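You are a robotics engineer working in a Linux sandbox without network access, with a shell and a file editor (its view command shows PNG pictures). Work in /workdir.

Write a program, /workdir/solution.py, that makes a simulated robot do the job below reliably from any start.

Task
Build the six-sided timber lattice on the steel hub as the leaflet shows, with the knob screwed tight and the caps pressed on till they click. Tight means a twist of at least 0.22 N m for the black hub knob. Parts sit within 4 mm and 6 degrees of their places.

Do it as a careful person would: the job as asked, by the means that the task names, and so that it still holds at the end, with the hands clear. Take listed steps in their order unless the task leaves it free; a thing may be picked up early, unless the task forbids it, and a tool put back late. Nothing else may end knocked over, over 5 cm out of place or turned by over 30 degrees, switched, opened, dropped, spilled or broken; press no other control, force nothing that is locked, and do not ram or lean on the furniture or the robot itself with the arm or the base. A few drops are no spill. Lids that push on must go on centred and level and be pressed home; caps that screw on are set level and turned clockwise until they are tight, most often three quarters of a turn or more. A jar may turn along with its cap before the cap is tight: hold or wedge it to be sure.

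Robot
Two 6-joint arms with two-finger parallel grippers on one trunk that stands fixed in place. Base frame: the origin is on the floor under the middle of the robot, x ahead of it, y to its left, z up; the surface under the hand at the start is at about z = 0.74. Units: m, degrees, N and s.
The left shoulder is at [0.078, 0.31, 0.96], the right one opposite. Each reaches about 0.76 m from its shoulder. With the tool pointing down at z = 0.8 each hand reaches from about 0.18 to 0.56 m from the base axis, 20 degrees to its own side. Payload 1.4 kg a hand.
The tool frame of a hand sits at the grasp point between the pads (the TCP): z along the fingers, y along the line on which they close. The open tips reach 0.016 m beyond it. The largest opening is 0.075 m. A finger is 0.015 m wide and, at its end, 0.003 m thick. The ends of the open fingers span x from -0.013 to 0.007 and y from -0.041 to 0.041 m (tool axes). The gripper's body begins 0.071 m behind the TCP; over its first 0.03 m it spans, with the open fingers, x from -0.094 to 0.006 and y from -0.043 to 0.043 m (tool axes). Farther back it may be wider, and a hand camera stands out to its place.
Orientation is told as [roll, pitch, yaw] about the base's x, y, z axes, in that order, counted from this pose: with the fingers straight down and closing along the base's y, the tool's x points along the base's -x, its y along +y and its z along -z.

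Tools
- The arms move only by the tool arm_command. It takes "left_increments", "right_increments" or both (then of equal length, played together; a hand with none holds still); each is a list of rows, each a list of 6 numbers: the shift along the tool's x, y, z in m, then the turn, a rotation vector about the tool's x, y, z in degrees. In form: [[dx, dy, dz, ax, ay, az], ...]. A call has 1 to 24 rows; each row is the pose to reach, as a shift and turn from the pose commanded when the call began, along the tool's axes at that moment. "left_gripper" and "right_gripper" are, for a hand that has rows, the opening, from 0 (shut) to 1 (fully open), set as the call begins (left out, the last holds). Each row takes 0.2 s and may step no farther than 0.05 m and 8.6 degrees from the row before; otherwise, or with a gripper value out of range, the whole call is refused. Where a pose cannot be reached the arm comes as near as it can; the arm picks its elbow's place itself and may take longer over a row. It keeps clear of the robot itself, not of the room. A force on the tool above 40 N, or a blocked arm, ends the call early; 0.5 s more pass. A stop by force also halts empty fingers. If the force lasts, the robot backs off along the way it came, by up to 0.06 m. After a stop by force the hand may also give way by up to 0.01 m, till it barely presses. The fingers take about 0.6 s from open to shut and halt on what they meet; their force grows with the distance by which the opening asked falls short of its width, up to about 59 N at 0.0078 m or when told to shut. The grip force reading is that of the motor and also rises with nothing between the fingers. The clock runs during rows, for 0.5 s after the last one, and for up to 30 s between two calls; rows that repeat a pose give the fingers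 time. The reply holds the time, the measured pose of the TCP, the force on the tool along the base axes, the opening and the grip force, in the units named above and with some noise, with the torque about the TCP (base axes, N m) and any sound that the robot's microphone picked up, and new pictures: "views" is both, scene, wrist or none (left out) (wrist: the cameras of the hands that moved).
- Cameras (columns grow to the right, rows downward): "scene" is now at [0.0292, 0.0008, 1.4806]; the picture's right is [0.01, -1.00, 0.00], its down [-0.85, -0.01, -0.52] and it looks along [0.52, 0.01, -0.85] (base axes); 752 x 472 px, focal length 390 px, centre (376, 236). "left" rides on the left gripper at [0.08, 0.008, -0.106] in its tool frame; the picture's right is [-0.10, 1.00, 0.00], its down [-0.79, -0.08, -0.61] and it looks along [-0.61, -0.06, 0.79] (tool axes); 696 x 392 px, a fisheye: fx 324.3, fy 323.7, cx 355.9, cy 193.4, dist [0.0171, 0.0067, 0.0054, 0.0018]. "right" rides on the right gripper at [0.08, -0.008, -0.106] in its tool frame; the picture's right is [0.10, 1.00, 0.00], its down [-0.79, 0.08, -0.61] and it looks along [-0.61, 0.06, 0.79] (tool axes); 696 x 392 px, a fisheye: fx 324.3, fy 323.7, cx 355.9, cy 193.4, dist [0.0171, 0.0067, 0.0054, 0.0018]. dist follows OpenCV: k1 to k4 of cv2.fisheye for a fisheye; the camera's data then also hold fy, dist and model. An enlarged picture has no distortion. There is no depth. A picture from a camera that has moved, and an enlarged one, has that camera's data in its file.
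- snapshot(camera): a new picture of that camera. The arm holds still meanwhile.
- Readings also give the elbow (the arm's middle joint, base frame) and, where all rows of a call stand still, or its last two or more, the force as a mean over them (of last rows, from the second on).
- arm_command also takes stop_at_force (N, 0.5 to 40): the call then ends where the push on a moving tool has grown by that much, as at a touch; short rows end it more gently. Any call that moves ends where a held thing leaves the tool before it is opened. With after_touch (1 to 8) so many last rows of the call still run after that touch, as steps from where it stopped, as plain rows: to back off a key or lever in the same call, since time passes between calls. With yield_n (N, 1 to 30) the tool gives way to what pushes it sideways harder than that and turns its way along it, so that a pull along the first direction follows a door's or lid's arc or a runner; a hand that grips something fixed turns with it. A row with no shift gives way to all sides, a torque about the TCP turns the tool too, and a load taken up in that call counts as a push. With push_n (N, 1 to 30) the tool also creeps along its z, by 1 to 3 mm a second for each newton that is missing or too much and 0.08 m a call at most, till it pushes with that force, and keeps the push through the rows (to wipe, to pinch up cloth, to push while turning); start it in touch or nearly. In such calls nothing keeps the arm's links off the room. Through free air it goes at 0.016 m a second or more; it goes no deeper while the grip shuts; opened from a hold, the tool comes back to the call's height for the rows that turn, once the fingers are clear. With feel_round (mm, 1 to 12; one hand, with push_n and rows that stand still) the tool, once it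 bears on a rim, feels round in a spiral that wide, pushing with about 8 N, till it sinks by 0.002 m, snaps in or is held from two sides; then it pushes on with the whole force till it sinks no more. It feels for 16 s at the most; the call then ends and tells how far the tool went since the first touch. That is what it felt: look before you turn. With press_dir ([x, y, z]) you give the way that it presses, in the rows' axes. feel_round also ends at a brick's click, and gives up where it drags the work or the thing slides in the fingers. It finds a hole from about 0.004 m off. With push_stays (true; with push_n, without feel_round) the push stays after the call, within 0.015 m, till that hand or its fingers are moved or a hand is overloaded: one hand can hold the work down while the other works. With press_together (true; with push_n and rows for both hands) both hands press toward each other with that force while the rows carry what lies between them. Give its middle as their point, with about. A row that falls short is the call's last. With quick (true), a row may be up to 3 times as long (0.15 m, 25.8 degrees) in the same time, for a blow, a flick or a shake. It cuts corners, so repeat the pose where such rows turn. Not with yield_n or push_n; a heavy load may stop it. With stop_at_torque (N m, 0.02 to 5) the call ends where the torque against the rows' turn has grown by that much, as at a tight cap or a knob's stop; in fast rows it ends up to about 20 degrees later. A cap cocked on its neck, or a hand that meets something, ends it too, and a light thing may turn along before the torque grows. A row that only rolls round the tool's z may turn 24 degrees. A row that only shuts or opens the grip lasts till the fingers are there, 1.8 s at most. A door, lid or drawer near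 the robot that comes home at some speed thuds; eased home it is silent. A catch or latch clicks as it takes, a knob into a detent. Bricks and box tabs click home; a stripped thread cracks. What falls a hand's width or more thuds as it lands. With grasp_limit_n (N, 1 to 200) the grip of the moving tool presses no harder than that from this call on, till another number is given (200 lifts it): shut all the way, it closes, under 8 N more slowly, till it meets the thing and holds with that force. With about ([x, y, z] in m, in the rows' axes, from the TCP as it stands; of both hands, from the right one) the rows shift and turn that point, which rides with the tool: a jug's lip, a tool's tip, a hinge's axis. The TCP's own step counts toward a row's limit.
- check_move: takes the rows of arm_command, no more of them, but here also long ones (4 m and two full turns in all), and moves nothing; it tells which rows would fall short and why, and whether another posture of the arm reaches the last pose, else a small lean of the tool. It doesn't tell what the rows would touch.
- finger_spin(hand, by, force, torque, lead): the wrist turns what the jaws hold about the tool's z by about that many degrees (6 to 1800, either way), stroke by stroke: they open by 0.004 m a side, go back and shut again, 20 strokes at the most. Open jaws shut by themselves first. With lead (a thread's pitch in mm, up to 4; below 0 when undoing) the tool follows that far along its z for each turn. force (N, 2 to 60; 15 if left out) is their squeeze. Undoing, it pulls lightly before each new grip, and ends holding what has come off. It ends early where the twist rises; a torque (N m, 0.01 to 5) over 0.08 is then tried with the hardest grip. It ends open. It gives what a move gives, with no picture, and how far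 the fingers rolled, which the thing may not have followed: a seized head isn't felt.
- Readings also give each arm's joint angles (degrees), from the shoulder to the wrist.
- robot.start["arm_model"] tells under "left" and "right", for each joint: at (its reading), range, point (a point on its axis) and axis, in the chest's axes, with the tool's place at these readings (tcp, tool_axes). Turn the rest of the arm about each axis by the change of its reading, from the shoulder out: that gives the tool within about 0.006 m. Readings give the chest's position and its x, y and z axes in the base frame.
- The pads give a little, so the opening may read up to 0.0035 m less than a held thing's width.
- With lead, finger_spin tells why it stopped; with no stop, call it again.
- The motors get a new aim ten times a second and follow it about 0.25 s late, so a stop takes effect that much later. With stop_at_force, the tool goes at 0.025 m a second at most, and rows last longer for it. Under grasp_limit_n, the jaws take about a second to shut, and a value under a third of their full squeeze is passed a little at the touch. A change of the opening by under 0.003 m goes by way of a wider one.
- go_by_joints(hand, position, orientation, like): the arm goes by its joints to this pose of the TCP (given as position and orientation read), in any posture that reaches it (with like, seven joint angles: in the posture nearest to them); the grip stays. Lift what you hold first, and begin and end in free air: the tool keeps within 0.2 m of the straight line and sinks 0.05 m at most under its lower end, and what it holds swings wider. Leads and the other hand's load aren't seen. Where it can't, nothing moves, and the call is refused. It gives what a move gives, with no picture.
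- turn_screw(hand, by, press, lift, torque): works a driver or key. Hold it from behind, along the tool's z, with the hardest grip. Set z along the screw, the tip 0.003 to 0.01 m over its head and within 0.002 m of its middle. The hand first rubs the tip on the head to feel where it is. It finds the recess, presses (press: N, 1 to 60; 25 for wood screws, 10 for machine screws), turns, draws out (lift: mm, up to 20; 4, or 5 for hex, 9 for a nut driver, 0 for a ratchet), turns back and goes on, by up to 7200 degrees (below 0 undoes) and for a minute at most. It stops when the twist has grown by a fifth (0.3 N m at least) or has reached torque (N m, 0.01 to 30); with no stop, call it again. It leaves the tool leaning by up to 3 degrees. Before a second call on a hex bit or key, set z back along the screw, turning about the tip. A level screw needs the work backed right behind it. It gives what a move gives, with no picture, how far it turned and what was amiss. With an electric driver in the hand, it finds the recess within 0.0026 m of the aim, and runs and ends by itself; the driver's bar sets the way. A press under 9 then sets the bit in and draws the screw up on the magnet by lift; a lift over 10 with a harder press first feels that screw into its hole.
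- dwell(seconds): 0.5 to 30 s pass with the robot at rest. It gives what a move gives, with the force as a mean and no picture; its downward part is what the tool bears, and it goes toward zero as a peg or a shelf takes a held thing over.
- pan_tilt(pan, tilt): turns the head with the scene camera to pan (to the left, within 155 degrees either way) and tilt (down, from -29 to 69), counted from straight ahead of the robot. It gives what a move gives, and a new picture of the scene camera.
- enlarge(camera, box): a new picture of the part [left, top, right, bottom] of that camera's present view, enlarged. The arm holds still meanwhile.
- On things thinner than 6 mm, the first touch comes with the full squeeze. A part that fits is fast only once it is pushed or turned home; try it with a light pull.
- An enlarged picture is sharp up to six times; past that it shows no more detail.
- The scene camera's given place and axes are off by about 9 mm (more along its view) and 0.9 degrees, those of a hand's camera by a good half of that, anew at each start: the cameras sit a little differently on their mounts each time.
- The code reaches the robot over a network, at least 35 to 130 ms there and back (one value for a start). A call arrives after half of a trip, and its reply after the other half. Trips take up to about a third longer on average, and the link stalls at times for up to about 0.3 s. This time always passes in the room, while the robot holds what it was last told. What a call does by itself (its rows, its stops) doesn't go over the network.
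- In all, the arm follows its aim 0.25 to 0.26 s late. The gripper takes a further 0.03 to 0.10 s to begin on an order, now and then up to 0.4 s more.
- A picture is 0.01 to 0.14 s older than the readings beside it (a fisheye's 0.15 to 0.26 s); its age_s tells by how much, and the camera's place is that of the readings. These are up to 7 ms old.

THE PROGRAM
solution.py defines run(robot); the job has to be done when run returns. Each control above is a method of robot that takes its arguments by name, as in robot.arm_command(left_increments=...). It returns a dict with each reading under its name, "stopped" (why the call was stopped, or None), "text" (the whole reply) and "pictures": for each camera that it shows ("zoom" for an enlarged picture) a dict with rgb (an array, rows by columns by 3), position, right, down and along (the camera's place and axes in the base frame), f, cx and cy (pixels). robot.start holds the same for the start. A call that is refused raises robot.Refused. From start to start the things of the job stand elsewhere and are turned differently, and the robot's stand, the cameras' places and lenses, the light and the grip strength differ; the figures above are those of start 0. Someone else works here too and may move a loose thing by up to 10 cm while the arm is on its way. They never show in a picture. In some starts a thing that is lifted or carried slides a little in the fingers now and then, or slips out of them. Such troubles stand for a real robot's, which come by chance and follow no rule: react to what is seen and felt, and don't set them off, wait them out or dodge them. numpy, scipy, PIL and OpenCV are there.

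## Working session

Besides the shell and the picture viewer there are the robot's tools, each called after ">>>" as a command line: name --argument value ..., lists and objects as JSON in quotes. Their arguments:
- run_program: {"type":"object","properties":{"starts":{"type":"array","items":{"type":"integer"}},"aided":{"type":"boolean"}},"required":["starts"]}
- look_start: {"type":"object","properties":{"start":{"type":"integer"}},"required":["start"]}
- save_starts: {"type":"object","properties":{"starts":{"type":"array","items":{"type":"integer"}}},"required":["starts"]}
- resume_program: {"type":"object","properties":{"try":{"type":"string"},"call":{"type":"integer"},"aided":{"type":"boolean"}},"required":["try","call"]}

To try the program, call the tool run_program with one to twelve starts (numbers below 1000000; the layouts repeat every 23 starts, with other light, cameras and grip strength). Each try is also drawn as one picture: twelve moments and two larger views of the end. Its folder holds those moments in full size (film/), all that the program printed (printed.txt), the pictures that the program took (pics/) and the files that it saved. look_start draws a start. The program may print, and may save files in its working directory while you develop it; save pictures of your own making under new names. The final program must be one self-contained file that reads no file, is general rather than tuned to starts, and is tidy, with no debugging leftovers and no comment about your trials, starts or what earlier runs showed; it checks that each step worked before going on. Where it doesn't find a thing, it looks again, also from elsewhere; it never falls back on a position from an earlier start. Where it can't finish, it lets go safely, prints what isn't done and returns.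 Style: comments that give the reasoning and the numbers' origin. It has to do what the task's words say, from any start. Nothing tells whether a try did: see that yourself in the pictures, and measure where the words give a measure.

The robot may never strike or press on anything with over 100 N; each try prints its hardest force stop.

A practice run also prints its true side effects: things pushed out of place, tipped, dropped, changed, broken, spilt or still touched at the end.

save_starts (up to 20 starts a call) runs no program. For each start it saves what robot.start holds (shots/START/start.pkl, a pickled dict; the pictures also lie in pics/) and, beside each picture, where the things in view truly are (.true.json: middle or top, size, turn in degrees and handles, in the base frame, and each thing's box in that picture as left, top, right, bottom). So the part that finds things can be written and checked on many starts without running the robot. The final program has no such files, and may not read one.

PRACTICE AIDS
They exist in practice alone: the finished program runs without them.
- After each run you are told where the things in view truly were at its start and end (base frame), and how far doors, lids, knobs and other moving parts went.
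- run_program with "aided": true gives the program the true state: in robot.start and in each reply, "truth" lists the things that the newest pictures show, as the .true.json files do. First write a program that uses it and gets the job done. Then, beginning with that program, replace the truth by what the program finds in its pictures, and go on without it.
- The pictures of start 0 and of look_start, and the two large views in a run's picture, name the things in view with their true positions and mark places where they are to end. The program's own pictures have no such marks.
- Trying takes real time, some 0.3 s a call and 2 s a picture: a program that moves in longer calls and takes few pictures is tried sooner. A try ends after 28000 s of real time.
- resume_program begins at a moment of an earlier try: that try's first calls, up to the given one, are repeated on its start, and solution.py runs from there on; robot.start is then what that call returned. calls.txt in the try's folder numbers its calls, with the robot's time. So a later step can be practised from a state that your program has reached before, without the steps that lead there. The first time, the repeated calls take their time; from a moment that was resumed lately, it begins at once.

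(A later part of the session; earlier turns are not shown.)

```bash
cd /workdir; cat src/a50* src/a60* src/a70*
```

```text
# ----------------------------------------------------------------------------
# The arms' kinematics
# ----------------------------------------------------------------------------

class Linkage:
    """One arm as robot.start["arm_model"] describes it, in the base frame."""

    def __init__(self, start, hand):
        model = start["arm_model"][hand]
        chest = pose(np.array(start["chest axes"]).T, start["chest position"])
        self.used = [i for i, (low, high) in enumerate(model["range"]) if high > low]
        self.zero = np.radians(model["at"])[self.used]
        self.low, self.high = np.radians(model["range"])[self.used].T
        self.points = apply(chest, model["point"])[self.used]
        self.axes = unit(np.array(model["axis"])[self.used] @ chest[:3, :3].T)
        u, _, vt = np.linalg.svd(np.array(model["tool_axes"]).T)
        self.tool = chest @ pose(u @ vt, model["tcp"])
        # Stretched straight up, the arm shows the lengths that the closed solution needs.
        self.upright = np.array([0, 0, 0, 0, 90 * DEG, 0])
        tool, jacobian, points = self.forward(self.upright)
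        self.signs = np.sign((jacobian[3:].T * [UP, Y, Y, Y, X, UP]).sum(1))
        self.base = np.r_[points[0, :2], points[1, 2]]
        self.shoulder = points[1, 0] - points[0, 0]
        self.upper, self.fore = np.diff(points[1:4, [2, 0]], axis=0) @ (1, 1j)
        wrist = np.r_[points[5, :2], points[4, 2]]
        self.neck = wrist[2] - points[3, 2]
        self.wrist = apply(inverse(tool), wrist)

    def forward(self, joints):
        """The tool's pose, its Jacobian (shift and turn per joint), and the joints' places."""
        T, points, axes = np.eye(4), [], []
        for point, axis, angle in zip(self.points, self.axes, joints - self.zero):
            points.append(T[:3, :3] @ point + T[:3, 3])
            axes.append(T[:3, :3] @ axis)
            rotation = turn(axis * angle)
            T = T @ pose(rotation, point - rotation @ point)
        T = T @ self.tool
        points, axes = np.array(points), np.array(axes)
        return T, np.vstack([np.cross(axes, T[:3, 3] - points).T, axes.T]), points

    def solve(self, tools, errors=np.zeros(6)):
        """Joint readings, elbow up, for a stack of poses, and each one's room (in radians) to the
        nearest joint limit or to the stretched elbow; below 0 the pose is out of reach."""
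        x, y, z = (apply(tools, [self.wrist])[:, 0] - self.base).T
        azimuth = np.arctan2(y, x)
        axes = (spin(-azimuth) @ tools)[:, :3, :3]
        pitch = np.arctan2(axes[:, 0, 2], axes[:, 2, 2]) % (2 * np.pi)
        # In the arm's plane, places are complex numbers: up is real, outward imaginary.
        reach = z + 1j * (np.hypot(x, y) - self.shoulder) - self.neck * np.exp(1j * pitch)
        upper, fore = abs(self.upper), abs(self.fore)
        cosine = (abs(reach) ** 2 - upper ** 2 - fore ** 2) / (2 * upper * fore)
        bend = np.arccos(np.clip(cosine, -1, 1))
        shoulder = wrap(np.angle(reach / (upper + fore * np.exp(1j * bend)) / self.upper))
        elbow = bend - np.angle(self.fore / self.upper)
        joints = self.upright - errors + self.signs * np.c_[
            azimuth, shoulder, elbow, pitch - shoulder - elbow,
            -np.arcsin(np.clip(axes[:, 1, 2], -1, 1)), np.arctan2(axes[:, 1, 0], axes[:, 1, 1])]
        room = np.minimum(joints - self.low, self.high - joints).min(1)
        # The arm is called stretched at a bend of 8 degrees, 1 mm short of its full length.
        bend = np.where(cosine > 1, 1 - cosine, bend) - max(self.signs[2] * errors[2], 0)
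        return joints, np.minimum(room, bend - 8 * DEG)

    def angles(self, tool):
        return self.solve(tool[None])[0][0]

    def weight(self, joints, load):
        """The torques that the arm's own weight (a guess from its looks) and a load in kg put on the joints."""
        tool, jacobian, points = self.forward(joints)
        masses = np.array([1.3, 1.0, 0.4, 0.4, 0.7, load])
        places = np.array([(points[1] + points[2]) / 2, (points[2] + points[3]) / 2, points[3], points[5],
                           apply(tool, (-0.04, 0, -0.1)), tool[:3, 3]])
        levers = np.cross(places[None] - points[:, None], -9.81 * UP) * jacobian[3:].T[:, None]
        return (levers.sum(2) * (np.arange(6)[:, None] <= (1, 2, 3, 4, 5, 5))) @ masses


class Hand:
    """Where a hand truly is. The readings come from the motors; the truth differs by joint offsets,
    gear ratios, bending under weight, the place of the arm's foot, and a small rest that is the
    same for postures that are near each other. The filter learns all that from the pictures."""

    REST = spread(0.7, 0.1)
    TYPICAL = np.array([0, 30, 85, 50, 90, 0]) * DEG

    def __init__(self, belief, start, name):
        self.belief, self.name = belief, name
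        self.side = 1 if name == "left" else -1
        self.linkage = Linkage(start, name)
        self.offsets = belief.add(np.array([1, 1.2, 1.2, 3, 3, 3]) * DEG)
        self.ratios = belief.add(np.full(6, 0.008))
        self.bending = belief.add(np.array([0, 0.2, 0.25, 0.7, 0.7, 0]) * DEG)   # for each N m
        self.foot = belief.add(spread(12, 0.7))
        self.rest = belief.add(self.REST)
        self.load, self.joints = 0.0, None
        self.fingers = [Frame(belief, np.eye(4), self) for _ in FINGERS]
        for finger, kind in zip(self.fingers, FINGERS):
            finger.kind = kind
        self.read(start)
        self.camera = Frame(belief, inverse(self.reading) @ Picture(start["pictures"][name]).pose, self, spread(4, 0.4))
        self.bench = None   # the bench's colour in this hand's camera

    def read(self, reply):
        joints = np.radians(reply[self.name + "_joint angles"])[self.linkage.used]
        if self.joints is not None:
            self.belief.fade(self.rest, self.REST, np.exp(-norm(joints - self.joints) / 0.6))
        self.joints = joints
        rotation = Rotation.from_euler("xyz", reply[self.name + "_orientation"], degrees=True).as_matrix()
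        self.reading = pose(rotation @ FINGERS_DOWN, reply[self.name + "_position"])
        self.opening = reply[self.name + "_opening"]
        self.force = np.array(reply.get(self.name + "_mean force", reply[self.name + "_wrist_force"]))
        self.torque = np.array(reply[self.name + "_torque"])
        for finger, way in zip(self.fingers, (-0.5, 0.5)):
            finger.anchor = shift(y=way * self.opening)
        self.located = None

    def model(self, joints, reading, x):
        """The true pose that goes with a reading, and its twist for a change of the state."""
        linkage = self.linkage
        sweep, torques = joints - self.TYPICAL, linkage.weight(joints, self.load)
        T, jacobian, _ = linkage.forward(joints + x[self.offsets] + x[self.ratios] * sweep + x[self.bending] * torques)
        jacobian[:3] += np.cross(T[:3, 3], jacobian[3:].T).T
        foot = shift(*linkage.base)
        T = foot @ stepped(x[self.foot]) @ inverse(foot) @ T @ inverse(linkage.forward(joints)[0]) @ reading
        J = np.zeros((6, len(x)))
        J[:, self.offsets], J[:, self.ratios], J[:, self.bending] = jacobian, jacobian * sweep, jacobian * torques
        J[:, self.foot], J[:, self.rest] = twist(foot), twist(T)
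        return T @ stepped(x[self.rest]), J

    def locate(self, x):
        if self.located is None or not np.array_equal(x, self.located[0]):
            self.located = x.copy(), self.model(self.joints, self.reading, x)
        return self.located[1]

    @property
    def pose(self):
        return self.locate(self.belief.x)[0]

    def reach(self, tools):
        """Linkage.solve for true poses, with the errors of a typical posture."""
        x, linkage = self.belief.x, self.linkage
        foot = shift(*linkage.base)
        errors = x[self.offsets] + x[self.bending] * linkage.weight(self.TYPICAL, self.load)
        return linkage.solve(foot @ inverse(stepped(x[self.foot])) @ inverse(foot) @ tools, errors)

    def reading_for(self, tool):
        """The reading at which the tool truly has this pose."""
        reading = tool
        for _ in range(3):
            joints = self.linkage.angles(reading)
            reading = reading @ inverse(self.model(joints, reading, self.belief.x)[0]) @ tool
        return reading


# ----------------------------------------------------------------------------
# The bench and the leaflet that stands on it
# ----------------------------------------------------------------------------

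class Bench:
    """The bench's corners and the leaflet's foot. They are kept as pixels of the head's camera,
    so that they follow what is learnt about that camera later on."""

    CELL = 4 * MM

    def __init__(self, picture, camera):
        self.picture, self.camera = picture, camera
        xs, ys = np.arange(0.05, 1.2, self.CELL), np.arange(-1, 1, self.CELL)
        cells = np.transpose(grid(xs, ys, [TABLE]))
        pixels = self.pixels(cells)
        blue, pale, dark = (picture.sample(picture.tones[name], pixels.reshape(len(xs), -1, 2)) > 0.5
                            for name in ("bench", "lath", "spoke"))
        # A row of parts may cut the blue in two, so their colours join it up.
        joined = ndimage.binary_closing(blue | pale | dark, np.ones((3, 3)))
        blue &= self.largest(joined & picture.inside(pixels).reshape(blue.shape), 7)
        corners = cv2.boxPoints(cv2.minAreaRect(cells[blue.ravel(), :2].astype(np.float32)))
        self.corner_pixels = self.pixels(np.c_[corners, np.full(4, TABLE)])
        # The leaflet is the only thing on the bench that is more than 12 cm across. It leans
        # back, so its nearest edge in the picture is its foot.
        sheet = self.largest(~blue & (self.inside(cells[:, :2]) > 0).reshape(blue.shape), 31)
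        self.foot_pixels = None
        if sheet.any():
            columns = np.flatnonzero(sheet.any(0))
            x, y = xs[sheet.argmax(0)[columns]], ys[columns]
            near = x < np.median(x) + 0.03
            for tolerance in (15 * MM, 8 * MM, 8 * MM):
                line = np.polyfit(y[near], x[near], 1)
                near = abs(np.polyval(line, y) - x) < tolerance
            ends = y[near][[0, -1]]
            self.foot_pixels = self.pixels(np.c_[np.polyval(line, ends), ends, np.full(2, TABLE)])

    @staticmethod
    def largest(mask, width):
        """The largest patch of the mask that is at least so many cells wide."""
        labels, _ = ndimage.label(cv2.morphologyEx(mask.astype(np.uint8), cv2.MORPH_OPEN, np.ones((width, width)),
                                                   borderValue=0))
        return labels == 1 + np.argmax(np.bincount(labels.ravel(), minlength=2)[1:])

    def eye(self):
        return self.picture.pose @ stepped(self.camera.belief.x[self.camera.index])

    def pixels(self, points):
        return self.picture.project(apply(inverse(self.eye()), points))

    def corners(self):
        return self.picture.ground(self.eye(), self.corner_pixels)[:, :2]

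    def inside(self, points):
        """How far these points (x, y) are inside the bench's edges."""
        corners = self.corners()
        middles = (corners + np.roll(corners, 1, 0)) / 2
        inward = unit(corners.mean(0) - middles)
        return (points @ inward.T - (middles * inward).sum(1)).min(-1)

    def behind_leaflet(self, points):
        """How far these points (x, y) are behind the leaflet's foot, and how far between its ends."""
        if self.foot_pixels is None:
            return np.full((2,) + points.shape[:-1], -1.0)
        ends = self.picture.ground(self.eye(), self.foot_pixels)[:, :2]
        along, offsets = unit(ends[1] - ends[0]), points - ends.mean(0)
        return offsets @ (along[1], -along[0]), norm(ends[1] - ends[0]) / 2 - abs(offsets @ along)

    def in_view(self, points, camera):
        """Whether a part may be seen at these points: the leaflet's drawings of parts don't count."""
        depth, between_ends = self.behind_leaflet(points)
        eye = camera[:2, 3]
        at_foot = points + (eye - points) * (np.maximum(depth, 0) / (depth - self.behind_leaflet(eye)[0]))[:, None]
        # Rising toward the camera, the sheet covers a wedge that widens a little faster than the rays do.
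        covered = (depth > 0) & (np.maximum(between_ends, self.behind_leaflet(at_foot)[1]) > 0)
        return (self.inside(points) > 0) & ~covered

class Room:
    """What a hand can bump into."""

    FAR = 30 * MM   # larger gaps aren't told apart

    def __init__(self, bench, things):
        self.bench = bench
        self.things = {thing: (thing.kind.shape, thing.pose) for thing in things}

    def furniture_gaps(self, points):
        x, y, z = points.T
        depth, between_ends = self.bench.behind_leaflet(points[:, :2])
        # The leaflet is 0.27 m high and leans back by 30 degrees or more; 8 mm are for its fit.
        leaflet = np.max([-between_ends, (z - TABLE) * np.sin(28 * DEG) - depth * np.cos(28 * DEG), z - TABLE - 0.27], 0)
        # The robot's own plate, as check_move shows it, and whatever stands beside the bench.
        plate = np.max([x - 0.165, abs(y) - 0.43, z - 0.92], 0)
        sides = self.bench.corners()[:, 1]
        beside = np.maximum(np.minimum(y - sides.min(), sides.max() - y) + 0.1, z - 0.92)
        return np.min([leaflet - 8 * MM, plate, beside], 0)

    def part_gaps(self, points, ignore=()):
        gaps = np.full(len(points), self.FAR)
        low = np.flatnonzero(points[:, 2] < TABLE + 0.11)
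        for thing, (shape, place) in self.things.items():
            if thing not in ignore:
                near = low[norm(points[low] - apply(place, shape.middle)) < shape.radius + self.FAR]
                gaps[near] = np.minimum(gaps[near], shape.gap(apply(inverse(place), points[near])))
        return gaps

    def hand_gaps(self, arm, tools, openings, ignore=()):
        """The least gap round the hand, for each of these poses."""
        points = apply(tools, HAND_POINTS[:, :3])
        points += (np.asarray(openings).reshape(-1, 1) * HAND_POINTS[:, 3])[..., None] * tools[:, None, :3, 1]
        listed = points.reshape(-1, 3)
        gaps = np.minimum(self.furniture_gaps(listed), self.part_gaps(listed, ignore)).reshape(len(tools), -1)
        # The fingertips are meant to come near the bench.
        gaps = np.minimum(gaps, points[..., 2] - TABLE + 10 * MM * (HAND_POINTS[:, 2] > -5 * MM))
        # A degree of error in the hand's turn shows more, the farther back a point lies.
        gaps -= 0.02 * norm(HAND_POINTS[:, :3] - FINGER_TIP * UP)
        # The forearm, 0.1 m thick, runs from the wrist toward the shoulder.
        wrist = apply(tools, [arm.linkage.wrist])
        forearm = wrist + np.array([0, 0.08, 0.16, 0.24])[:, None] * unit(arm.linkage.base - wrist) * (1, 1, 0)
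        depth, between_ends = self.bench.behind_leaflet(forearm[..., :2])
        leaflet = np.maximum(-between_ends, (forearm[..., 2] - TABLE) / 2 - depth * np.cos(30 * DEG))
        return np.minimum(gaps.min(1), leaflet.min(1) - 0.05)

    def load_gaps(self, kind, places, ignore=()):
        """The least gap round a part, apart from the bench under it, for each of these poses."""
        points = apply(places, kind.shape.points).reshape(-1, 3)
        return np.minimum(self.furniture_gaps(points), self.part_gaps(points, ignore)).reshape(len(places), -1).min(1)
```

```bash
cd /workdir; cat src/a80*
```

```text
# ----------------------------------------------------------------------------
# Grasps, seats, and the choice of the next move
# ----------------------------------------------------------------------------

PLAY = 6 * MM   # between each open finger and the part


def grasp_pose(x, y, yaw, tilt, floor):
    """The tool's pose on a part: closing level, its fingers leaning forward (away from the
    camera) by tilt, the pads' ends at x, y and their lowest corner at the height floor."""
    rotation = spin(yaw)[:3, :3] @ turn(-tilt * Y) @ FINGERS_DOWN
    height = floor + FINGER_TIP * np.cos(tilt) + 6.5 * MM * abs(np.sin(tilt))
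    return pose(rotation, np.r_[(x, y) - 11 * MM * rotation[:2, 2], height])


class Grasps:
    """The ways to hold one kind, apart from those that only differ by one of its turns.
    Costs are counted so that 1 is a little worse and 6 as bad as one more move."""

    TILTS = np.array([0, 12, -12, 24, -22, 36, 46, 54, 60, 66]) * DEG

    def __init__(self, kind, grips):
        """A grip is x, y, yaw, floor, width, cost, and the most tilt at which it can seat the part."""
        self.kind, rows = kind, []
        for (x, y, yaw, floor, width, cost, steepest), tilt in itertools.product(grips, self.TILTS):
            tool = grasp_pose(x, y, yaw, tilt, floor)
            points = apply(tool, HAND_POINTS[:, :3] + np.outer(HAND_POINTS[:, 3] * (width + PLAY), Y))
            if kind.shape.gap(points).min() > 0.5 * MM and points[HAND_POINTS[:, 2] < -20 * MM, 2].min() > 8 * MM:
                rows.append((tool, width, cost + (tilt / (30 * DEG)) ** 2, abs(tilt) <= steepest))
        self.tools, self.widths, self.costs, self.seating = map(np.array, zip(*rows))


def make_grasps():
    # Bars are best held in the middle, where a push on a peg can't swivel them between the pads.
    spoke = [(x * MM, 0, yaw, 8 * MM, 22 * MM, ((x + 15) / 35) ** 2, 40 * DEG if -32 < x < 32 else -1)
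             for x in (-62, -45, -30, -15, 0, 15, 30, 62) for yaw in (0, np.pi)]
    # By its pin a spoke can be taken from any side, and with the arm stretched out nearly level.
    spoke += [(SPOKE_PIN, 0, yaw * DEG, floor * MM, 2 * PIN_RADIUS, cost, -1)
              for yaw in range(0, 360, 20) for floor, cost in ((32, 4), (44, 6))]
    lath = [(x * MM, 0, 0, 1.5 * MM, 24 * MM, (x / 35) ** 2, 40 * DEG if abs(x) < 50 else -1) for x in range(-75, 76, 15)]
    hub = [(0, 0, yaw * DEG, PEG_TOP + 2 * MM, 2 * PIN_RADIUS, 0, -1) for yaw in (0, 15, 30, 45)]
    return {HUB: Grasps(HUB, hub), SPOKE: Grasps(SPOKE, spoke), LATH: Grasps(LATH, lath),
            KNOB: Grasps(KNOB, [(-3 * MM, 0, 0, 8 * MM, 41 * MM, 0, 0)]),
            CAP: Grasps(CAP, [(0, 0, 0, 2.5 * MM, 19 * MM, 0, 40 * DEG)])}


def make_rakes():
    """Where shut fingers can reach over a bar that lies across their way, and pull it nearer."""
    def behind(sides, floor):
        return [(x * MM, side * y * MM, side * yaw * DEG, floor, 0, (y - 20) / 4 + ((yaw - 90) / 40) ** 2, -1)
                for side in sides for x in (-60, -30, 0, 30, 60) for y in (20, 26, 32) for yaw in range(30, 151, 20)]

    return {LATH: Grasps(LATH, behind([1], 2 * MM)), SPOKE: Grasps(SPOKE, behind([1, -1], 15 * MM))}


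GRASPS, RAKES = make_grasps(), make_rakes()


class Seat:
    """A part's place on the hub, and the leaflet's step that fills it."""

    def __init__(self, step, kind, number, local, travel):
        self.step, self.kind, self.number, self.local = step, kind, number, local
        self.travel = travel   # how far the part slides down its pins
        self.part = None


def make_seats():
    seats = [Seat(3, KNOB, 0, shift(z=SPOKE_HEIGHT), STUD_TOP - SPOKE_HEIGHT)]
    for number in range(6):
        ray, layer = spin(number * 60 * DEG), number % 2
        height = SPOKE_HEIGHT + layer * LATH_HEIGHT
        chord = ray @ spin(30 * DEG) @ flat(PIN_CIRCLE * np.cos(30 * DEG), 0, 90 * DEG, height)
        seats += [Seat(2, SPOKE, number, ray @ shift(SPOKE_CIRCLE), PEG_TOP - 8.1 * MM),
                  Seat(4 + layer, LATH, number, chord, PIN_TOP - height),
                  Seat(6, CAP, number, ray @ shift(PIN_CIRCLE, 0, CAP_SEAT), PIN_TOP - CAP_SEAT)]
    return sorted(seats, key=lambda seat: seat.step)


class Move:
    """One part taken from where it lies to a seat, or to another place on the bench."""

    def __init__(self, cost, arm, part, table, grasp, taken, put, seat=None, place=None):
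        self.cost, self.arm, self.part, self.seat, self.place = cost, arm, part, seat, place
        self.setbacks = 0
        self.choice, self.width, turns = (grasp, taken), table.widths[grasp], part.kind.turns
        self.grasp = turns[taken] @ table.tools[grasp]    # the tool's pose on the part
        self.turn = turns[put] @ inverse(turns[taken])    # the part's pose on its seat or place


class Planner:
    """Chooses the next move from what is known now."""

    EXTRA_MOVE = 6
    CLEARING = LATTICE_RADIUS + 30 * MM   # the lattice, and room for a finger beside it

    def __init__(self, arms, bench, parts, seats, site=None):
        self.arms, self.bench, self.seats, self.site = arms, bench, seats, site
        self.hub = parts[0]
        self.loose = [part for part in parts[1:] if part.known and part.seat is None]
        self.room = Room(bench, [part for part in parts if part.known])
        self.takes = {}

    @staticmethod
    def postures(arm, tools):
        """The cost of the arm's posture; it must also be able to lift the tool by 3 cm."""
        shape, tools = tools.shape[:-2], tools.reshape(-1, 4, 4)
        joints, room = arm.reach(tools)
        costs = 3 * ramp(room, 35 * DEG, 0) ** 2 + (joints[:, 5] / (2 * np.pi / 3)) ** 2
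        fit = np.flatnonzero(room > 2 * DEG)
        costs[room <= 2 * DEG] = np.inf
        costs[fit[arm.reach(shift(z=0.03) @ tools[fit])[1] < 0]] = np.inf
        return costs.reshape(shape)

    def rate(self, arm, table, places, grasps, ignore=None):
        """For each place and grasp the least cost, and the turn of the part that has it. With
        ignore left out, only the arm's reach counts, not what is in the hand's way."""
        tools = places[:, None, None] @ table.kind.turns @ table.tools[grasps, None]
        costs = self.postures(arm, tools)
        fit = np.nonzero(np.isfinite(costs))
        if ignore is not None and len(fit[0]):
            widths = table.widths[grasps][fit[1]]
            gaps = np.minimum(*(self.room.hand_gaps(arm, tools[fit], widths + play, ignore) for play in (0, 2 * PLAY)))
            costs[fit] += np.where(gaps > 0, 4 * ramp(gaps, 10 * MM, 0) ** 2, np.inf)
        return costs.min(2), costs.argmin(2)

    def taking(self, arm, part):
        """The grasps with which this arm can take the part where it lies: indices, costs, turns."""
        if (arm, part) not in self.takes:
            table = GRASPS[part.kind]
            costs, turns = self.rate(arm, table, part.pose[None], np.arange(len(table.tools)), [part])
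            tools = part.kind.turns[turns[0]] @ table.tools
            for snagged in [grasp for other, grasp in part.snags if other is arm]:
                unlike = norm(tools[:, :3, 3] - snagged[:3, 3]) + 0.05 * norm(tools[:, :3, :3] - snagged[:3, :3]).max(1)
                costs += 3 * ramp(unlike, 0.04, 0)
            grasps = np.flatnonzero(np.isfinite(costs[0]))
            self.takes[arm, part] = grasps, (costs[0] + table.costs)[grasps], turns[0, grasps]
        return self.takes[arm, part]

    def seating(self, seats):
        """For each arm, seat and grasp, the cost and the turn at which the seat can be filled."""
        table, places = GRASPS[seats[0].kind], self.site @ np.array([seat.local for seat in seats])
        size = len(self.arms), len(seats), len(table.tools)
        costs, turns = np.full(size, np.inf), np.zeros(size, int)
        # What lies loose in the lattice's place will be gone by then.
        ignore = [part for part in self.loose if self.in_the_way(part)] + [self.hub] * (not self.hub_in_place())
        for k, arm in enumerate(self.arms):
            rated = self.rate(arm, table, places, np.flatnonzero(table.seating), ignore)
            costs[k][:, table.seating], turns[k][:, table.seating] = rated
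        # A hard seat has to be filled all the same, so the best way to fill it costs 2 at most.
        return costs - np.clip((costs + table.costs).min((0, 2)) - 2, 0, 50)[:, None], turns

    def hub_in_place(self):
        return norm(self.hub.pose[:2, 3] - self.site[:2, 3]) < 1e-6

    def in_the_way(self, part, radius=CLEARING):
        return norm(apply(part.pose, part.kind.shape.points)[:, :2] - self.site[:2, 3]).min() < radius

    def choose_site(self):
        """Where to build: the arms should reach all seats, and few things should have to give way."""
        front = self.bench.corners()[:, 0].min()
        # All pins must be over the bench when their caps are pressed on, and clear of the robot's plate.
        nearest = max(front + PIN_CIRCLE, 0.37)
        sites = flat(*grid(nearest + np.arange(0, 0.07, 0.015), np.arange(-0.12, 0.121, 0.02), np.arange(0, 60, 10) * DEG), TABLE)
        sites = np.concatenate([[self.hub.pose], sites])
        depth, between_ends = self.bench.behind_leaflet(sites[:, :2, 3])
        costs = self.EXTRA_MOVE * (np.arange(len(sites)) > 0) + 100 * ramp(sites[:, 0, 3], nearest - 0.001, nearest - 0.02)
        costs += 100 * ramp(np.maximum(-depth, -between_ends), 0.21, 0.15) ** 2
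        for part in self.loose:
            if part.kind is not SPOKE:
                distances = norm(apply(part.pose, part.kind.shape.points)[:, :2] - sites[:, None, :2, 3]).min(1)
                costs += self.EXTRA_MOVE * ramp(distances, self.CLEARING + 0.01, self.CLEARING - 0.005)
        for seat in self.seats:
            table = GRASPS[seat.kind]
            grasps = np.flatnonzero(table.seating & (table.costs < 2))
            side = np.sign(np.median([part.pose[1, 3] for part in self.loose if part.kind is seat.kind] or [0]))
            costs += np.min([(self.rate(arm, table, sites @ seat.local, grasps)[0] + table.costs[grasps]).min(1)
                             + self.EXTRA_MOVE * (arm.side == -side) for arm in self.arms], 0).clip(0, 50)
        # The fewer of the ways round the knob a hand can reach, the more strokes it needs.
        knob = sites[:, None] @ shift(z=SPOKE_HEIGHT) @ spin(np.arange(24) * 15 * DEG) @ GRASPS[KNOB].tools[0]
        strokes = [(arm.reach(knob.reshape(-1, 4, 4))[1] > 8 * DEG).reshape(len(sites), -1).sum(1) for arm in self.arms]
        return sites[np.argmin(costs + self.EXTRA_MOVE * ramp(np.max(strokes, 0), 12, 4))]

    def to_seat(self, seats):
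        """The best direct move onto one of the seats that are due, of a plan that fills them all."""
        parts = [part for part in self.loose if part.kind is seats[0].kind]
        moves = {}
        for arm, seat_costs, seat_turns in zip(self.arms, *self.seating(seats)):
            for row, part in enumerate(parts):
                grasps, costs, turns = self.taking(arm, part)
                for column, seat in enumerate(seats if len(grasps) else ()):
                    total = costs + seat_costs[column, grasps]
                    best, known = total.argmin(), moves.get((row, column))
                    if total[best] < (known.cost if known else 2 * self.EXTRA_MOVE):
                        moves[row, column] = Move(total[best], arm, part, GRASPS[part.kind], grasps[best], turns[best],
                                                  seat_turns[column, grasps[best]], seat=seat)
        table = np.outer(np.ones(len(parts)), [self.EXTRA_MOVE * (4 if seat.step == seats[0].step else 2) for seat in seats])
        for pair, move in moves.items():
            table[pair] = move.cost
        planned = [moves[pair] for pair in zip(*linear_sum_assignment(table)) if pair in moves]
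        due = [move for move in planned if move.seat.step == seats[0].step and self.room.load_gaps(
            move.part.kind, (self.site @ move.seat.local)[None], set(self.room.things) - set(self.loose) | {move.part}) > 5 * MM]
        return min(due, key=lambda move: move.cost - 10 * self.in_the_way(move.part), default=None)

    def to_place(self, part, places, bonus=0.0):
        """The best move of a part to one of these places on the bench, each with its own extra cost."""
        moves = []
        for arm in self.arms:
            grasps, costs, turns = self.taking(arm, part)
            keep = np.argsort(costs)[:24]
            if not len(keep) or not len(places):
                continue
            grasps, costs, turns = grasps[keep], costs[keep], turns[keep]
            extra = bonus + np.zeros(len(places))
            hopeful = np.argsort(extra + (costs + self.rate(arm, GRASPS[part.kind], places, grasps)[0]).min(1))[:12]
            put_costs, put_turns = self.rate(arm, GRASPS[part.kind], places[hopeful], grasps, [part])
            total = extra[hopeful, None] + costs + put_costs
            row, column = np.unravel_index(total.argmin(), total.shape)
            if np.isfinite(total[row, column]):
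                moves.append(Move(total[row, column], arm, part, GRASPS[part.kind], grasps[column], turns[column],
                                  put_turns[row, column], place=places[hopeful[row]]))
        return min(moves, key=lambda move: move.cost, default=None)

    def aside(self, part, due=None, shun=None):
        """A move to a free place outside the lattice's, from where the part can go straight to
        most seats of its kind, and surely to one of those of the step that is due. Around shun,
        a tool's pose, there has to be room for the hand."""
        kind, random = part.kind, np.random.default_rng(len(self.loose))
        places = flat(*random.uniform((0.22, -0.65, 0), (0.65, 0.65, 2 * np.pi), (2500, 3)).T, TABLE)
        points = apply(places, kind.shape.points)[..., :2]
        places = places[(self.bench.inside(points).min(1) > 15 * MM) & self.bench.in_view(places[:, :2, 3], self.bench.eye())
                        & (norm(points - self.site[:2, 3]).min(1) > self.CLEARING + 8 * MM)]
        gaps = self.room.load_gaps(kind, places, [part])
        places, gaps = places[gaps > 12 * MM][:400], gaps[gaps > 12 * MM][:400]
        seats = [seat for seat in self.seats if seat.kind is kind and seat.part is None]
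        onward = np.full((len(places), len(seats)), 3.0 * self.EXTRA_MOVE)
        for arm, seat_costs in zip(self.arms, self.seating(seats)[0] + GRASPS[kind].costs):
            grasps = np.flatnonzero(seat_costs.min(0) < self.EXTRA_MOVE)
            if len(grasps) and len(places):
                costs = self.rate(arm, GRASPS[kind], places, grasps)[0][:, None] + seat_costs[:, grasps]
                onward = np.minimum(onward, costs.min(2))
        distances = norm(places[:, :2, 3] - part.pose[:2, 3])
        costs = onward.mean(1) + 4 * ramp(gaps, Room.FAR, 12 * MM) + 3 * distances
        if due:
            costs += 3 * onward[:, [seat.step == due for seat in seats]].min(1)
        if shun is not None:
            costs += 20 * ramp(norm(places[:, :2, 3] - shun[:2, 3]), 0.3, 0.2)
        return self.to_place(part, places, costs)

    def put_away(self, move):
        """A move to the bench for the part that is in the hand for that move."""
        for arm in self.arms:
            grasps, turns = np.array([move.choice] * (arm is move.arm), int).reshape(-1, 2).T
            self.takes[arm, move.part] = grasps, np.zeros(len(grasps)), turns
        return self.aside(move.part)

    def make_way(self, part):
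        """A move of what keeps the hand from taking or raking this part."""
        tables = [tables[part.kind] for tables in (GRASPS, RAKES) if part.kind in tables]
        for table, arm in itertools.product(tables, self.arms):
            costs, turns = self.rate(arm, table, part.pose[None], np.arange(len(table.tools)), self.loose)
            best = np.argmin(costs[0] + table.costs)
            tool = part.pose @ part.kind.turns[turns[0, best]] @ table.tools[best]
            for other in self.loose if np.isfinite(costs[0, best]) else ():
                gap = Room(self.bench, [other]).hand_gaps(arm, tool[None], table.widths[best] + 2 * PLAY)[0]
                move = other is not part and gap < 3 * MM and self.aside(other, shun=tool)
                if move:
                    return move
        return None

    def rake(self, part):
        """A pull that brings a bar nearer; the move's place is where the bar should come to."""
        moves = []
        for arm in self.arms if part.kind in RAKES else ():
            table = RAKES[part.kind]
            grasps = np.arange(len(table.tools))
            costs, turns = self.rate(arm, table, part.pose[None], grasps, [])
            for way, length in itertools.product((0, 0.5, -0.5), (0.07, 0.04)):
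                place = shift(*apply(spin(way), length * unit((arm.linkage.base - part.pose[:3, 3]) * (1, 1, 0)))) @ part.pose
                total = costs[0] + table.costs + abs(way) - 50 * length
                total += 8 * ramp(self.room.load_gaps(part.kind, place[None], [part])[0], 10 * MM, -5 * MM)
                # The fingers must be behind the bar, as seen along the pull.
                sides = (part.kind.turns[turns[0]] @ table.tools)[:, 1, 3] * (inverse(part.pose) @ place)[1, 3]
                total[sides >= 0] = np.inf
                if np.isfinite(total.min()):
                    best = total.argmin()
                    moves.append(Move(total[best], arm, part, table, best, turns[0, best], turns[0, best], place=place))
        return min(moves, key=lambda move: move.cost, default=None)

    def next_move(self):
        """The move that is due, or None if the hand can't take any of the parts that are."""
        seats = [seat for seat in self.seats if seat.part is None]
        seats = [seat for seat in seats if seat.kind is seats[0].kind]
        if self.hub_in_place():
            blocking = [part for part in self.loose if self.in_the_way(part) and part.kind is not seats[0].kind]
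        else:
            blocking = [part for part in self.loose if self.in_the_way(part) and
                        (part.kind is not SPOKE or self.in_the_way(part, HUB_RADIUS + 15 * MM))]
        for part in blocking:
            move = self.aside(part) or self.rake(part) or self.make_way(part)
            if move:
                return move
        if not self.hub_in_place():
            return self.to_place(self.hub, self.site[None]) or self.make_way(self.hub)
        move = self.to_seat(seats)
        if move:
            return move
        parts = [part for part in self.loose if part.kind is seats[0].kind]
        parts = [part for part in parts if self.in_the_way(part)] or parts
        for moves in ((self.aside(part, seats[0].step) for part in parts), map(self.rake, parts), map(self.make_way, parts)):
            move = min(filter(None, moves), key=lambda move: move.cost, default=None)
            if move:
                return move
        return None
```

```bash
cd /workdir; cat src/a90* src/b10*
```

```text
# ----------------------------------------------------------------------------
# Moving an arm
# ----------------------------------------------------------------------------

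class Setback(Exception):
    """A step didn't work; the program has to look round and plan anew."""


def line(a, b, step):
    """The poses after a on the straight way to b, at most step (m) apart, or a like turn."""
    way = step_of(inverse(a) @ b)
    count = int(np.ceil(max(norm(way[:3]), 0.25 * norm(way[3:]), 1e-9) / step))
    return [between(a, b, (k + 1) / count) for k in range(count)]


class Arm(Hand):
    """A soft joint only moves once its command is ahead of it by what its friction takes. So
    each joint's command leads by that much while it moves, and by the bend that a load causes."""

    SLACK = np.array([0.22, 0.38, 0.3, 0.33, 0.4, 0.35]) * DEG
    STIFFNESS = np.array([80, 80, 80, 10, 10, 10])   # N m for each radian

    def __init__(self, call, belief, start, name):
        super().__init__(belief, start, name)
        self.call = call
        self.command = self.reading   # rows count from the pose last commanded, which isn't told
        self.held, self.calibrated = None, False

    def aim(self, reading, lead=0.0, push=0.0):
        """The command that holds the tool at a reading, pushing down with that force."""
        joints = self.linkage.angles(reading)
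        tool, jacobian, _ = self.linkage.forward(joints)
        # With its command more than some 13 cm ahead, the robot takes the arm for blocked.
        push = min(push, 0.125 / norm(jacobian[:3] @ (jacobian[2] / self.STIFFNESS)))
        lead = lead + jacobian[2] * (9.81 * self.load - push) / self.STIFFNESS
        return self.linkage.forward(joints + lead)[0] @ inverse(tool) @ reading

    def play(self, commands, opening=None, **options):
        """Send these commanded poses, in as many rows and calls as the robot's limits ask for."""
        poses = [self.command]
        for command in commands:
            way = step_of(inverse(poses[-1]) @ command)
            count = int(max(norm(way[:3]) / 0.047, norm(way[3:]) / (8 * DEG))) + 1
            poses += [between(poses[-1], command, (k + 1) / count) for k in range(count)]
        if opening is not None:
            options[self.name + "_gripper"] = float(np.clip(opening / FULL_OPENING, 0, 1))
        views = options.pop("views", "none")
        for first in range(1, len(poses), 24):
            chunk = poses[first:first + 24]
            rows = [(step_of(inverse(self.command) @ T) / spread(1000, 1)).tolist() for T in chunk]
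            reply = self.call("arm_command", **{self.name + "_increments": rows}, **options,
                              views=views if first + 24 >= len(poses) else "none")
            self.command = chunk[-1]
            if reply["stopped"]:
                self.command = self.aim(self.reading)
                raise Setback(f"the {self.name} arm was stopped: {reply['stopped']}")
        return reply

    def leading(self, readings, push=0.0):
        """The commands that take the tool through these readings."""
        at, sides, commands = self.linkage.angles(self.reading), np.zeros(6), []
        for reading, joints in zip(readings, self.linkage.solve(np.array(readings))[0]):
            moving = abs(joints - at) > 0.04 * DEG
            sides, at = np.where(moving, np.sign(joints - at), sides), np.where(moving, joints, at)
            commands.append(self.aim(reading, sides * self.SLACK, push))
        return commands

    def follow(self, readings, wait=2, free=True, **options):
        """Go through these readings, wait there for so many rows, and ease off."""
        commands = self.leading(readings)
        reply = self.play(commands + commands[-1:] * wait + [self.aim(readings[-1])], **options)
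        if free:   # then what the tool is off by is partly an error of the command as counted here
            self.command = between(self.command, self.aim(self.reading), 0.4)
        return reply

    def go(self, *tools, step=12 * MM, **options):
        """Go straight through these true poses, all of them near."""
        readings = [self.reading]
        for tool in tools:
            readings += readings[-1:] + line(readings[-1], self.reading_for(tool), step)
        return self.follow(readings[2:], **options)

    def press(self, tool, force, stir=0.0, **options):
        """Bear down toward this pose with that force, stirring in a circle of that radius."""
        reading = self.reading_for(tool)
        commands = [self.aim(reading, push=force * part) for part in np.linspace(0, 1, 3 + int(force / 5))[1:]]
        for angle in np.arange(16) * 45 * DEG if stir else ():
            commands.append(shift(*apply(spin(angle), min(1, 0.4 + angle / 8) * stir * X)) @ self.aim(reading, push=force))
        return self.play(commands + [self.aim(reading, push=force)] * 2, **options)

    def relax(self, **options):
        """Stay where the tool is, without pushing."""
        return self.play(line(self.command, self.aim(self.reading), 0.02) + [self.aim(self.reading)], **options)

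    def off(self, tool):
        """How far the tool is from a pose, with turns counted at 7 cm from it."""
        way = step_of(inverse(tool) @ self.pose)
        return np.hypot(norm(way[:3]), 0.07 * norm(way[3:]))

    def settle(self, tool, tolerance, tries=3):
        for _ in range(tries):
            if self.off(tool) > tolerance:
                self.go(tool, wait=1)
        return self.off(tool)

    def grip(self, opening, **options):
        return self.play([self.command] * 3, opening, **options)

    def raised(self, tool, height, inward=0.0):
        """The tool raised by that much, and drawn in as far as asked or as its reach demands."""
        toward = (self.linkage.base - tool[:3, 3]) * (1, 1, 0)
        steps = np.clip(norm(toward) - 0.3, 0, inward) + np.arange(40) * 5 * MM
        tools = shift(*np.outer(steps, unit(toward)).T) @ shift(z=height) @ tool
        return tools[np.argmax(self.reach(tools)[1] > 3 * DEG)]

    def swing(self, stations):
        """Readings on the way by the joints through these readings, slowing down at each."""
        joints, readings = self.linkage.solve(np.array(stations))[0], []
        for a, b, first, last in zip(stations, stations[1:], joints, joints[1:]):
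            length = max(norm(b[:3, 3] - a[:3, 3]) / 0.028, abs(last - first).max() / (4.5 * DEG))
            if length > 0.02:
                count = int(length) + 2
                parts = 0.5 - 0.5 * np.cos(np.pi * np.arange(1, count) / count)
                readings += [self.linkage.forward(first + part * (last - first))[0] for part in parts] + [b]
        return readings or stations[-1:]

    def travel(self, tool, room, opening=None, **options):
        """Go to a pose in free air by the lowest way that keeps 2 cm from everything."""
        start, best = self.pose, (np.inf, None, 0)
        width = max(self.opening, opening or 0)
        for lift, inward in sorted(itertools.product((-1, 0, 0.03, 0.06, 0.1, 0.16), (0, 0.1, 0.2)), key=sum):
            top = max(start[2, 3], tool[2, 3]) + lift
            corners = [self.raised(end, max(top - end[2, 3], 0), inward) for end in (start, tool)]
            readings = self.swing([self.reading, *map(self.reading_for, corners + [tool])])
            tools = np.array([start] + [self.model(self.linkage.angles(T), T, self.belief.x)[0] for T in readings])
            gaps = room.hand_gaps(self, tools, width, [self.held])
            if self.held:
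                places = tools @ self.held.local
                gaps = np.min([gaps, room.load_gaps(self.held.kind, places, [self.held]),
                               apply(places, self.held.kind.shape.points)[..., 2].min(1) - TABLE], 0)
            # Near the ends, no more room can be asked for than they have themselves.
            wanted = np.min([gaps[end] + 0.25 * norm(tools[:, :3, 3] - tools[end, :3, 3]) for end in (0, -1)], 0)
            lack = (np.minimum(wanted, 20 * MM) - gaps).max()
            if lack < best[0]:
                best = lack, readings, gaps.min() - min(gaps[0], 0)
            if lack < 2 * MM:
                break
        if best[2] < -1 * MM:
            raise Setback(f"the {self.name} hand has no clear way")
        return self.follow(best[1], opening=opening, **options)

# ----------------------------------------------------------------------------
# Keeping track of the parts
# ----------------------------------------------------------------------------

class Workshop:
    """The robot and the parts, and the ways to look at them."""

    def __init__(self, robot):
        self.robot, self.belief = robot, Belief()
        self.head = Frame(self.belief, np.eye(4), None, spread(np.array([7, 7, 11]), 0.7))
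        self.parts = [Part(self.belief, kind) for kind in KINDS for _ in range(kind.count)]
        self.hub, self.seats = self.parts[0], make_seats()
        self.arms = [Arm(self.call, self.belief, robot.start, name) for name in ("left", "right")]
        self.bench, self.head_hues = None, None
        self.sight = None   # the newest picture of a hand's camera
        self.heard = ""     # the last sound
        self.tight = False  # whether the knob is

    def call(self, name, **arguments):
        try:
            reply = getattr(self.robot, name)(**arguments)
        except self.robot.Refused as refusal:
            raise Setback(f"{name} was refused: {refusal}") from refusal
        if "left_position" in reply:
            for arm in self.arms:
                arm.read(reply)
        self.heard = " ".join(text for text in reply["text"].splitlines() if text.startswith("heard")) or self.heard
        return reply

    def known(self):
        return [part for part in self.parts if part.known]

    def lattice(self):
        return [self.hub] + [seat.part for seat in self.seats if seat.part]

    def room(self):
        return Room(self.bench, self.known())

    def missing(self):
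        return [part for part in self.parts if not part.known]

    def screens(self):
        return {arm: PALM for arm in self.arms} | {finger: finger.kind.shape for arm in self.arms for finger in arm.fingers}

    def head_sight(self, data):
        picture = Picture(data)
        self.head.anchor = picture.pose
        self.head_hues = picture.bench_hues(picture.pose, self.head_hues)
        picture.classify(self.head_hues)
        return Sight(picture, self.head, self.known(), self.screens())

    def hand_sight(self, arm, data):
        picture = Picture(data)
        arm.bench = picture.bench_hues(picture.pose, arm.bench)
        picture.classify(arm.bench)
        return Sight(picture, arm.camera, self.known(), self.screens())

    def zoom(self, wide, point, width=200):
        """The head's view of the neighbourhood of a point, enlarged."""
        size = np.array([wide.width, wide.height])
        half = np.rint(size * width / wide.width / 2)
        middle = np.clip(np.rint(wide.project(apply(inverse(self.head.pose), point))), half, size - half)
        box = [int(edge) for edge in (*(middle - half), *(middle + half))]
        return self.head_sight(self.call("enlarge", camera="scene", box=box)["pictures"]["zoom"])

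    def park(self, arm):
        """Beside the shoulder, the arm is out of the head's view and of the other arm's way."""
        tool = flat(0.12, arm.side * 0.58, arm.side * 60 * DEG, 1.0) @ pose(FINGERS_DOWN)
        if arm.off(tool) < 0.08:
            return
        if self.bench:
            arm.travel(tool, self.room(), wait=0)
        else:
            arm.follow(arm.swing([arm.reading, arm.raised(arm.reading, max(1 - arm.reading[2, 3], 0)), tool]), wait=0)

    def lose(self, part):
        """The part isn't where it was believed to be."""
        if part.seat:
            part.seat.part = None
        if part.parent:
            part.hand_over(None)
        part.known, part.seat = False, None

    def check_lattice(self, wide):
        """Find the lattice anew, in case it has been moved, and see that no part has left it."""
        lattice = self.lattice()
        for moved in (False, True):
            if moved:
                wide.track(lattice, self.hub, [sliding(50, 20)], (len(lattice) + 1) // 2)
            close = self.zoom(wide.picture, self.hub.pose[:3, 3] + 0.03 * UP, 260)
            visible = list(close.visible(lattice))
            good = close.track(visible, self.hub, (sliding(1, 1), sliding(8, 5)), max(len(visible) // 2, 1))
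            if good:
                for part in lattice[1:]:
                    if part not in good and close.lacks(part) and not (self.tight and part.seat.step <= 3):
                        self.lose(part)
                return
        if len(lattice) > 1:
            raise Setback("the lattice isn't seen")
        self.lose(self.hub)

    def pick_out(self, sight, closer=None):
        """Look for the missing parts in a picture; closer gives a sharper one of a place in it."""
        for kind in KINDS:
            missing = [part for part in self.missing() if part.kind is kind]
            sight.things = self.known()
            places = sight.spot(kind, self.bench.in_view, len(missing) + 2) if missing else []
            pixels = [sight.picture.project(apply(inverse(sight.camera.pose), place[:3, 3])) for place in places]
            for place, pixel in zip(places, pixels):
                if missing:
                    # Each fit tells more about the camera, and so about where a pixel lies.
                    place[:3, 3] = sight.picture.ground(sight.camera.pose, pixel)
                    close = closer(apply(place, kind.shape.points)) if closer else sight
                    close.things = self.known()
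                    if close.identify(missing[0], place):
                        missing.pop(0)

    def survey(self):
        """Check all parts with the head's camera, and look for those whose places aren't known."""
        for arm in self.arms:
            self.park(arm)
        wide, close = self.head_sight(self.call("pan_tilt", pan=0, tilt=58)["pictures"]["scene"]), None
        self.bench = self.bench or Bench(wide.picture, self.head)
        if self.hub.known:
            self.check_lattice(wide)
        for part in self.known():
            if part not in self.lattice() and wide.lacks(part):
                self.lose(part)

        def closer(points):
            nonlocal close
            if close is None or not close.picture.inside(close.picture.project(apply(inverse(self.head.pose), points)), 15).all():
                close = self.zoom(wide.picture, points.mean(0))
            return close

        self.pick_out(wide, closer)

    def search(self):
        """Look for what the head doesn't find with the hands' cameras: first where it was last, then all over."""
        places = [part.pose[:2, 3] for part in self.missing() if part.pose[2, 3] > 0]
        for x, y in places + [(0.5, 0.35), (0.55, 0.1), (0.55, -0.2), (0.5, -0.5)]:
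            if self.missing():
                arm, other = self.arms[::1 if y > 0 else -1]
                self.park(other)
                dx, dy = (x, y) - arm.linkage.base[:2]
                tool = flat(x, y, np.arctan2(dy, dx), TABLE) @ pose(turn(-15 * DEG * Y) @ FINGERS_DOWN)
                self.see(arm, arm.travel(arm.raised(tool, 0.16, 0.05), self.room(), FULL_OPENING, wait=3, views="wrist"))
                self.pick_out(self.sight)

    def calibrate(self, arm):
        """Learn where the camera sits from the fingers, and the arm's errors from the parts."""
        for y, z, yaw, tilt, opening in ((0.3, 0.93, 10, 0, 75), (0.14, 0.9, -65, 15, 30), (0.3, 0.88, 45, 25, 50)):
            tool = flat(0.38, arm.side * y, arm.side * yaw * DEG, z) @ pose(turn(-tilt * DEG * Y) @ FINGERS_DOWN)
            reply = arm.travel(tool, self.room(), opening * MM, wait=4, views="wrist")
            sight = self.hand_sight(arm, reply["pictures"][arm.name])
            close = self.call("enlarge", camera=arm.name, box=[206, 110, 506, 380])["pictures"]["zoom"]
            Sight(self.hand_sight(arm, close).picture, arm.camera, arm.fingers, {arm: PALM}).fit(arm.fingers)
            sight.fit(sight.visible(self.known()), 3)
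        arm.calibrated = True

    def see(self, arm, reply=None):
        """Bring what the hand's camera shows up to date, and tell which parts it has confirmed."""
        reply = reply or arm.play([arm.command], views="wrist")
        sight, good = self.hand_sight(arm, reply["pictures"][arm.name]), {}
        if arm.held:
            good = sight.track([arm.held], arm.held, (spread(0.2, 0.2), spread(np.array([4, 0.5, 4]), 5), spread(10, 15)), level=False)
        visible = sight.visible([part for part in self.known() if part is not arm.held])
        nearest = sorted(visible, key=lambda part: norm(part.pose[:3, 3] - arm.pose[:3, 3]))
        lattice = [part for part in nearest if part in self.lattice()][:8]
        loose = [part for part in nearest if part not in self.lattice()][:10 - len(lattice)]
        for part in [self.hub] + loose:
            part.loosen(sliding(0.1, 0.1), level=True)
        good |= sight.fit(lattice + loose)
        clear = [part for part in lattice if visible[part].share > 0.5]
        if sum(part in good for part in clear) < len(clear) / 2:
            good |= sight.track(lattice, self.hub, (sliding(4, 3), sliding(15, 10)), (len(clear) + 1) // 2)
        for part in loose:
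            if part not in good and visible[part].share > 0.5:
                good |= sight.track([part], part, (sliding(4, 4), sliding(15, 15)))
        self.sight = sight
        return good

    def viewpoint(self, arm, tool, height, things):
        """A pose about that far above the tool's, from where the hand's camera shows these things best."""
        room, camera, best = self.room(), arm.camera.local, (-np.inf, None)
        picture = Picture(self.robot.start["pictures"][arm.name])
        level = spin(heading(tool @ spin(90 * DEG)))
        others = [(part.kind.shape, part.pose) for part in self.known() if part is not arm.held]
        for x, y in itertools.product((0, -0.05, 0.05), repeat=2):
            view = arm.raised(shift(*apply(level, (x, y, 0))) @ tool, height)
            if arm.reach(view[None])[1][0] < 0:
                continue
            screens = [(PALM, view)] + [(part.kind.shape, view @ part.local) for part in [*arm.fingers, arm.held] if part]
            shares = [Outline(picture, view @ camera, thing.kind, thing.pose,
                              screens + [other for other in others if other[0] is not thing.kind.shape]).share
                      for thing in things]
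            merit = min(np.mean(shares), 0.75) - 3 * np.hypot(x, y)
            merit -= 3 * ramp(room.hand_gaps(arm, view[None], arm.opening, [arm.held])[0], 15 * MM, 0)
            best = max(best, (merit, view), key=lambda pair: pair[0])
        return arm.raised(tool, height) if best[1] is None else best[1]
```

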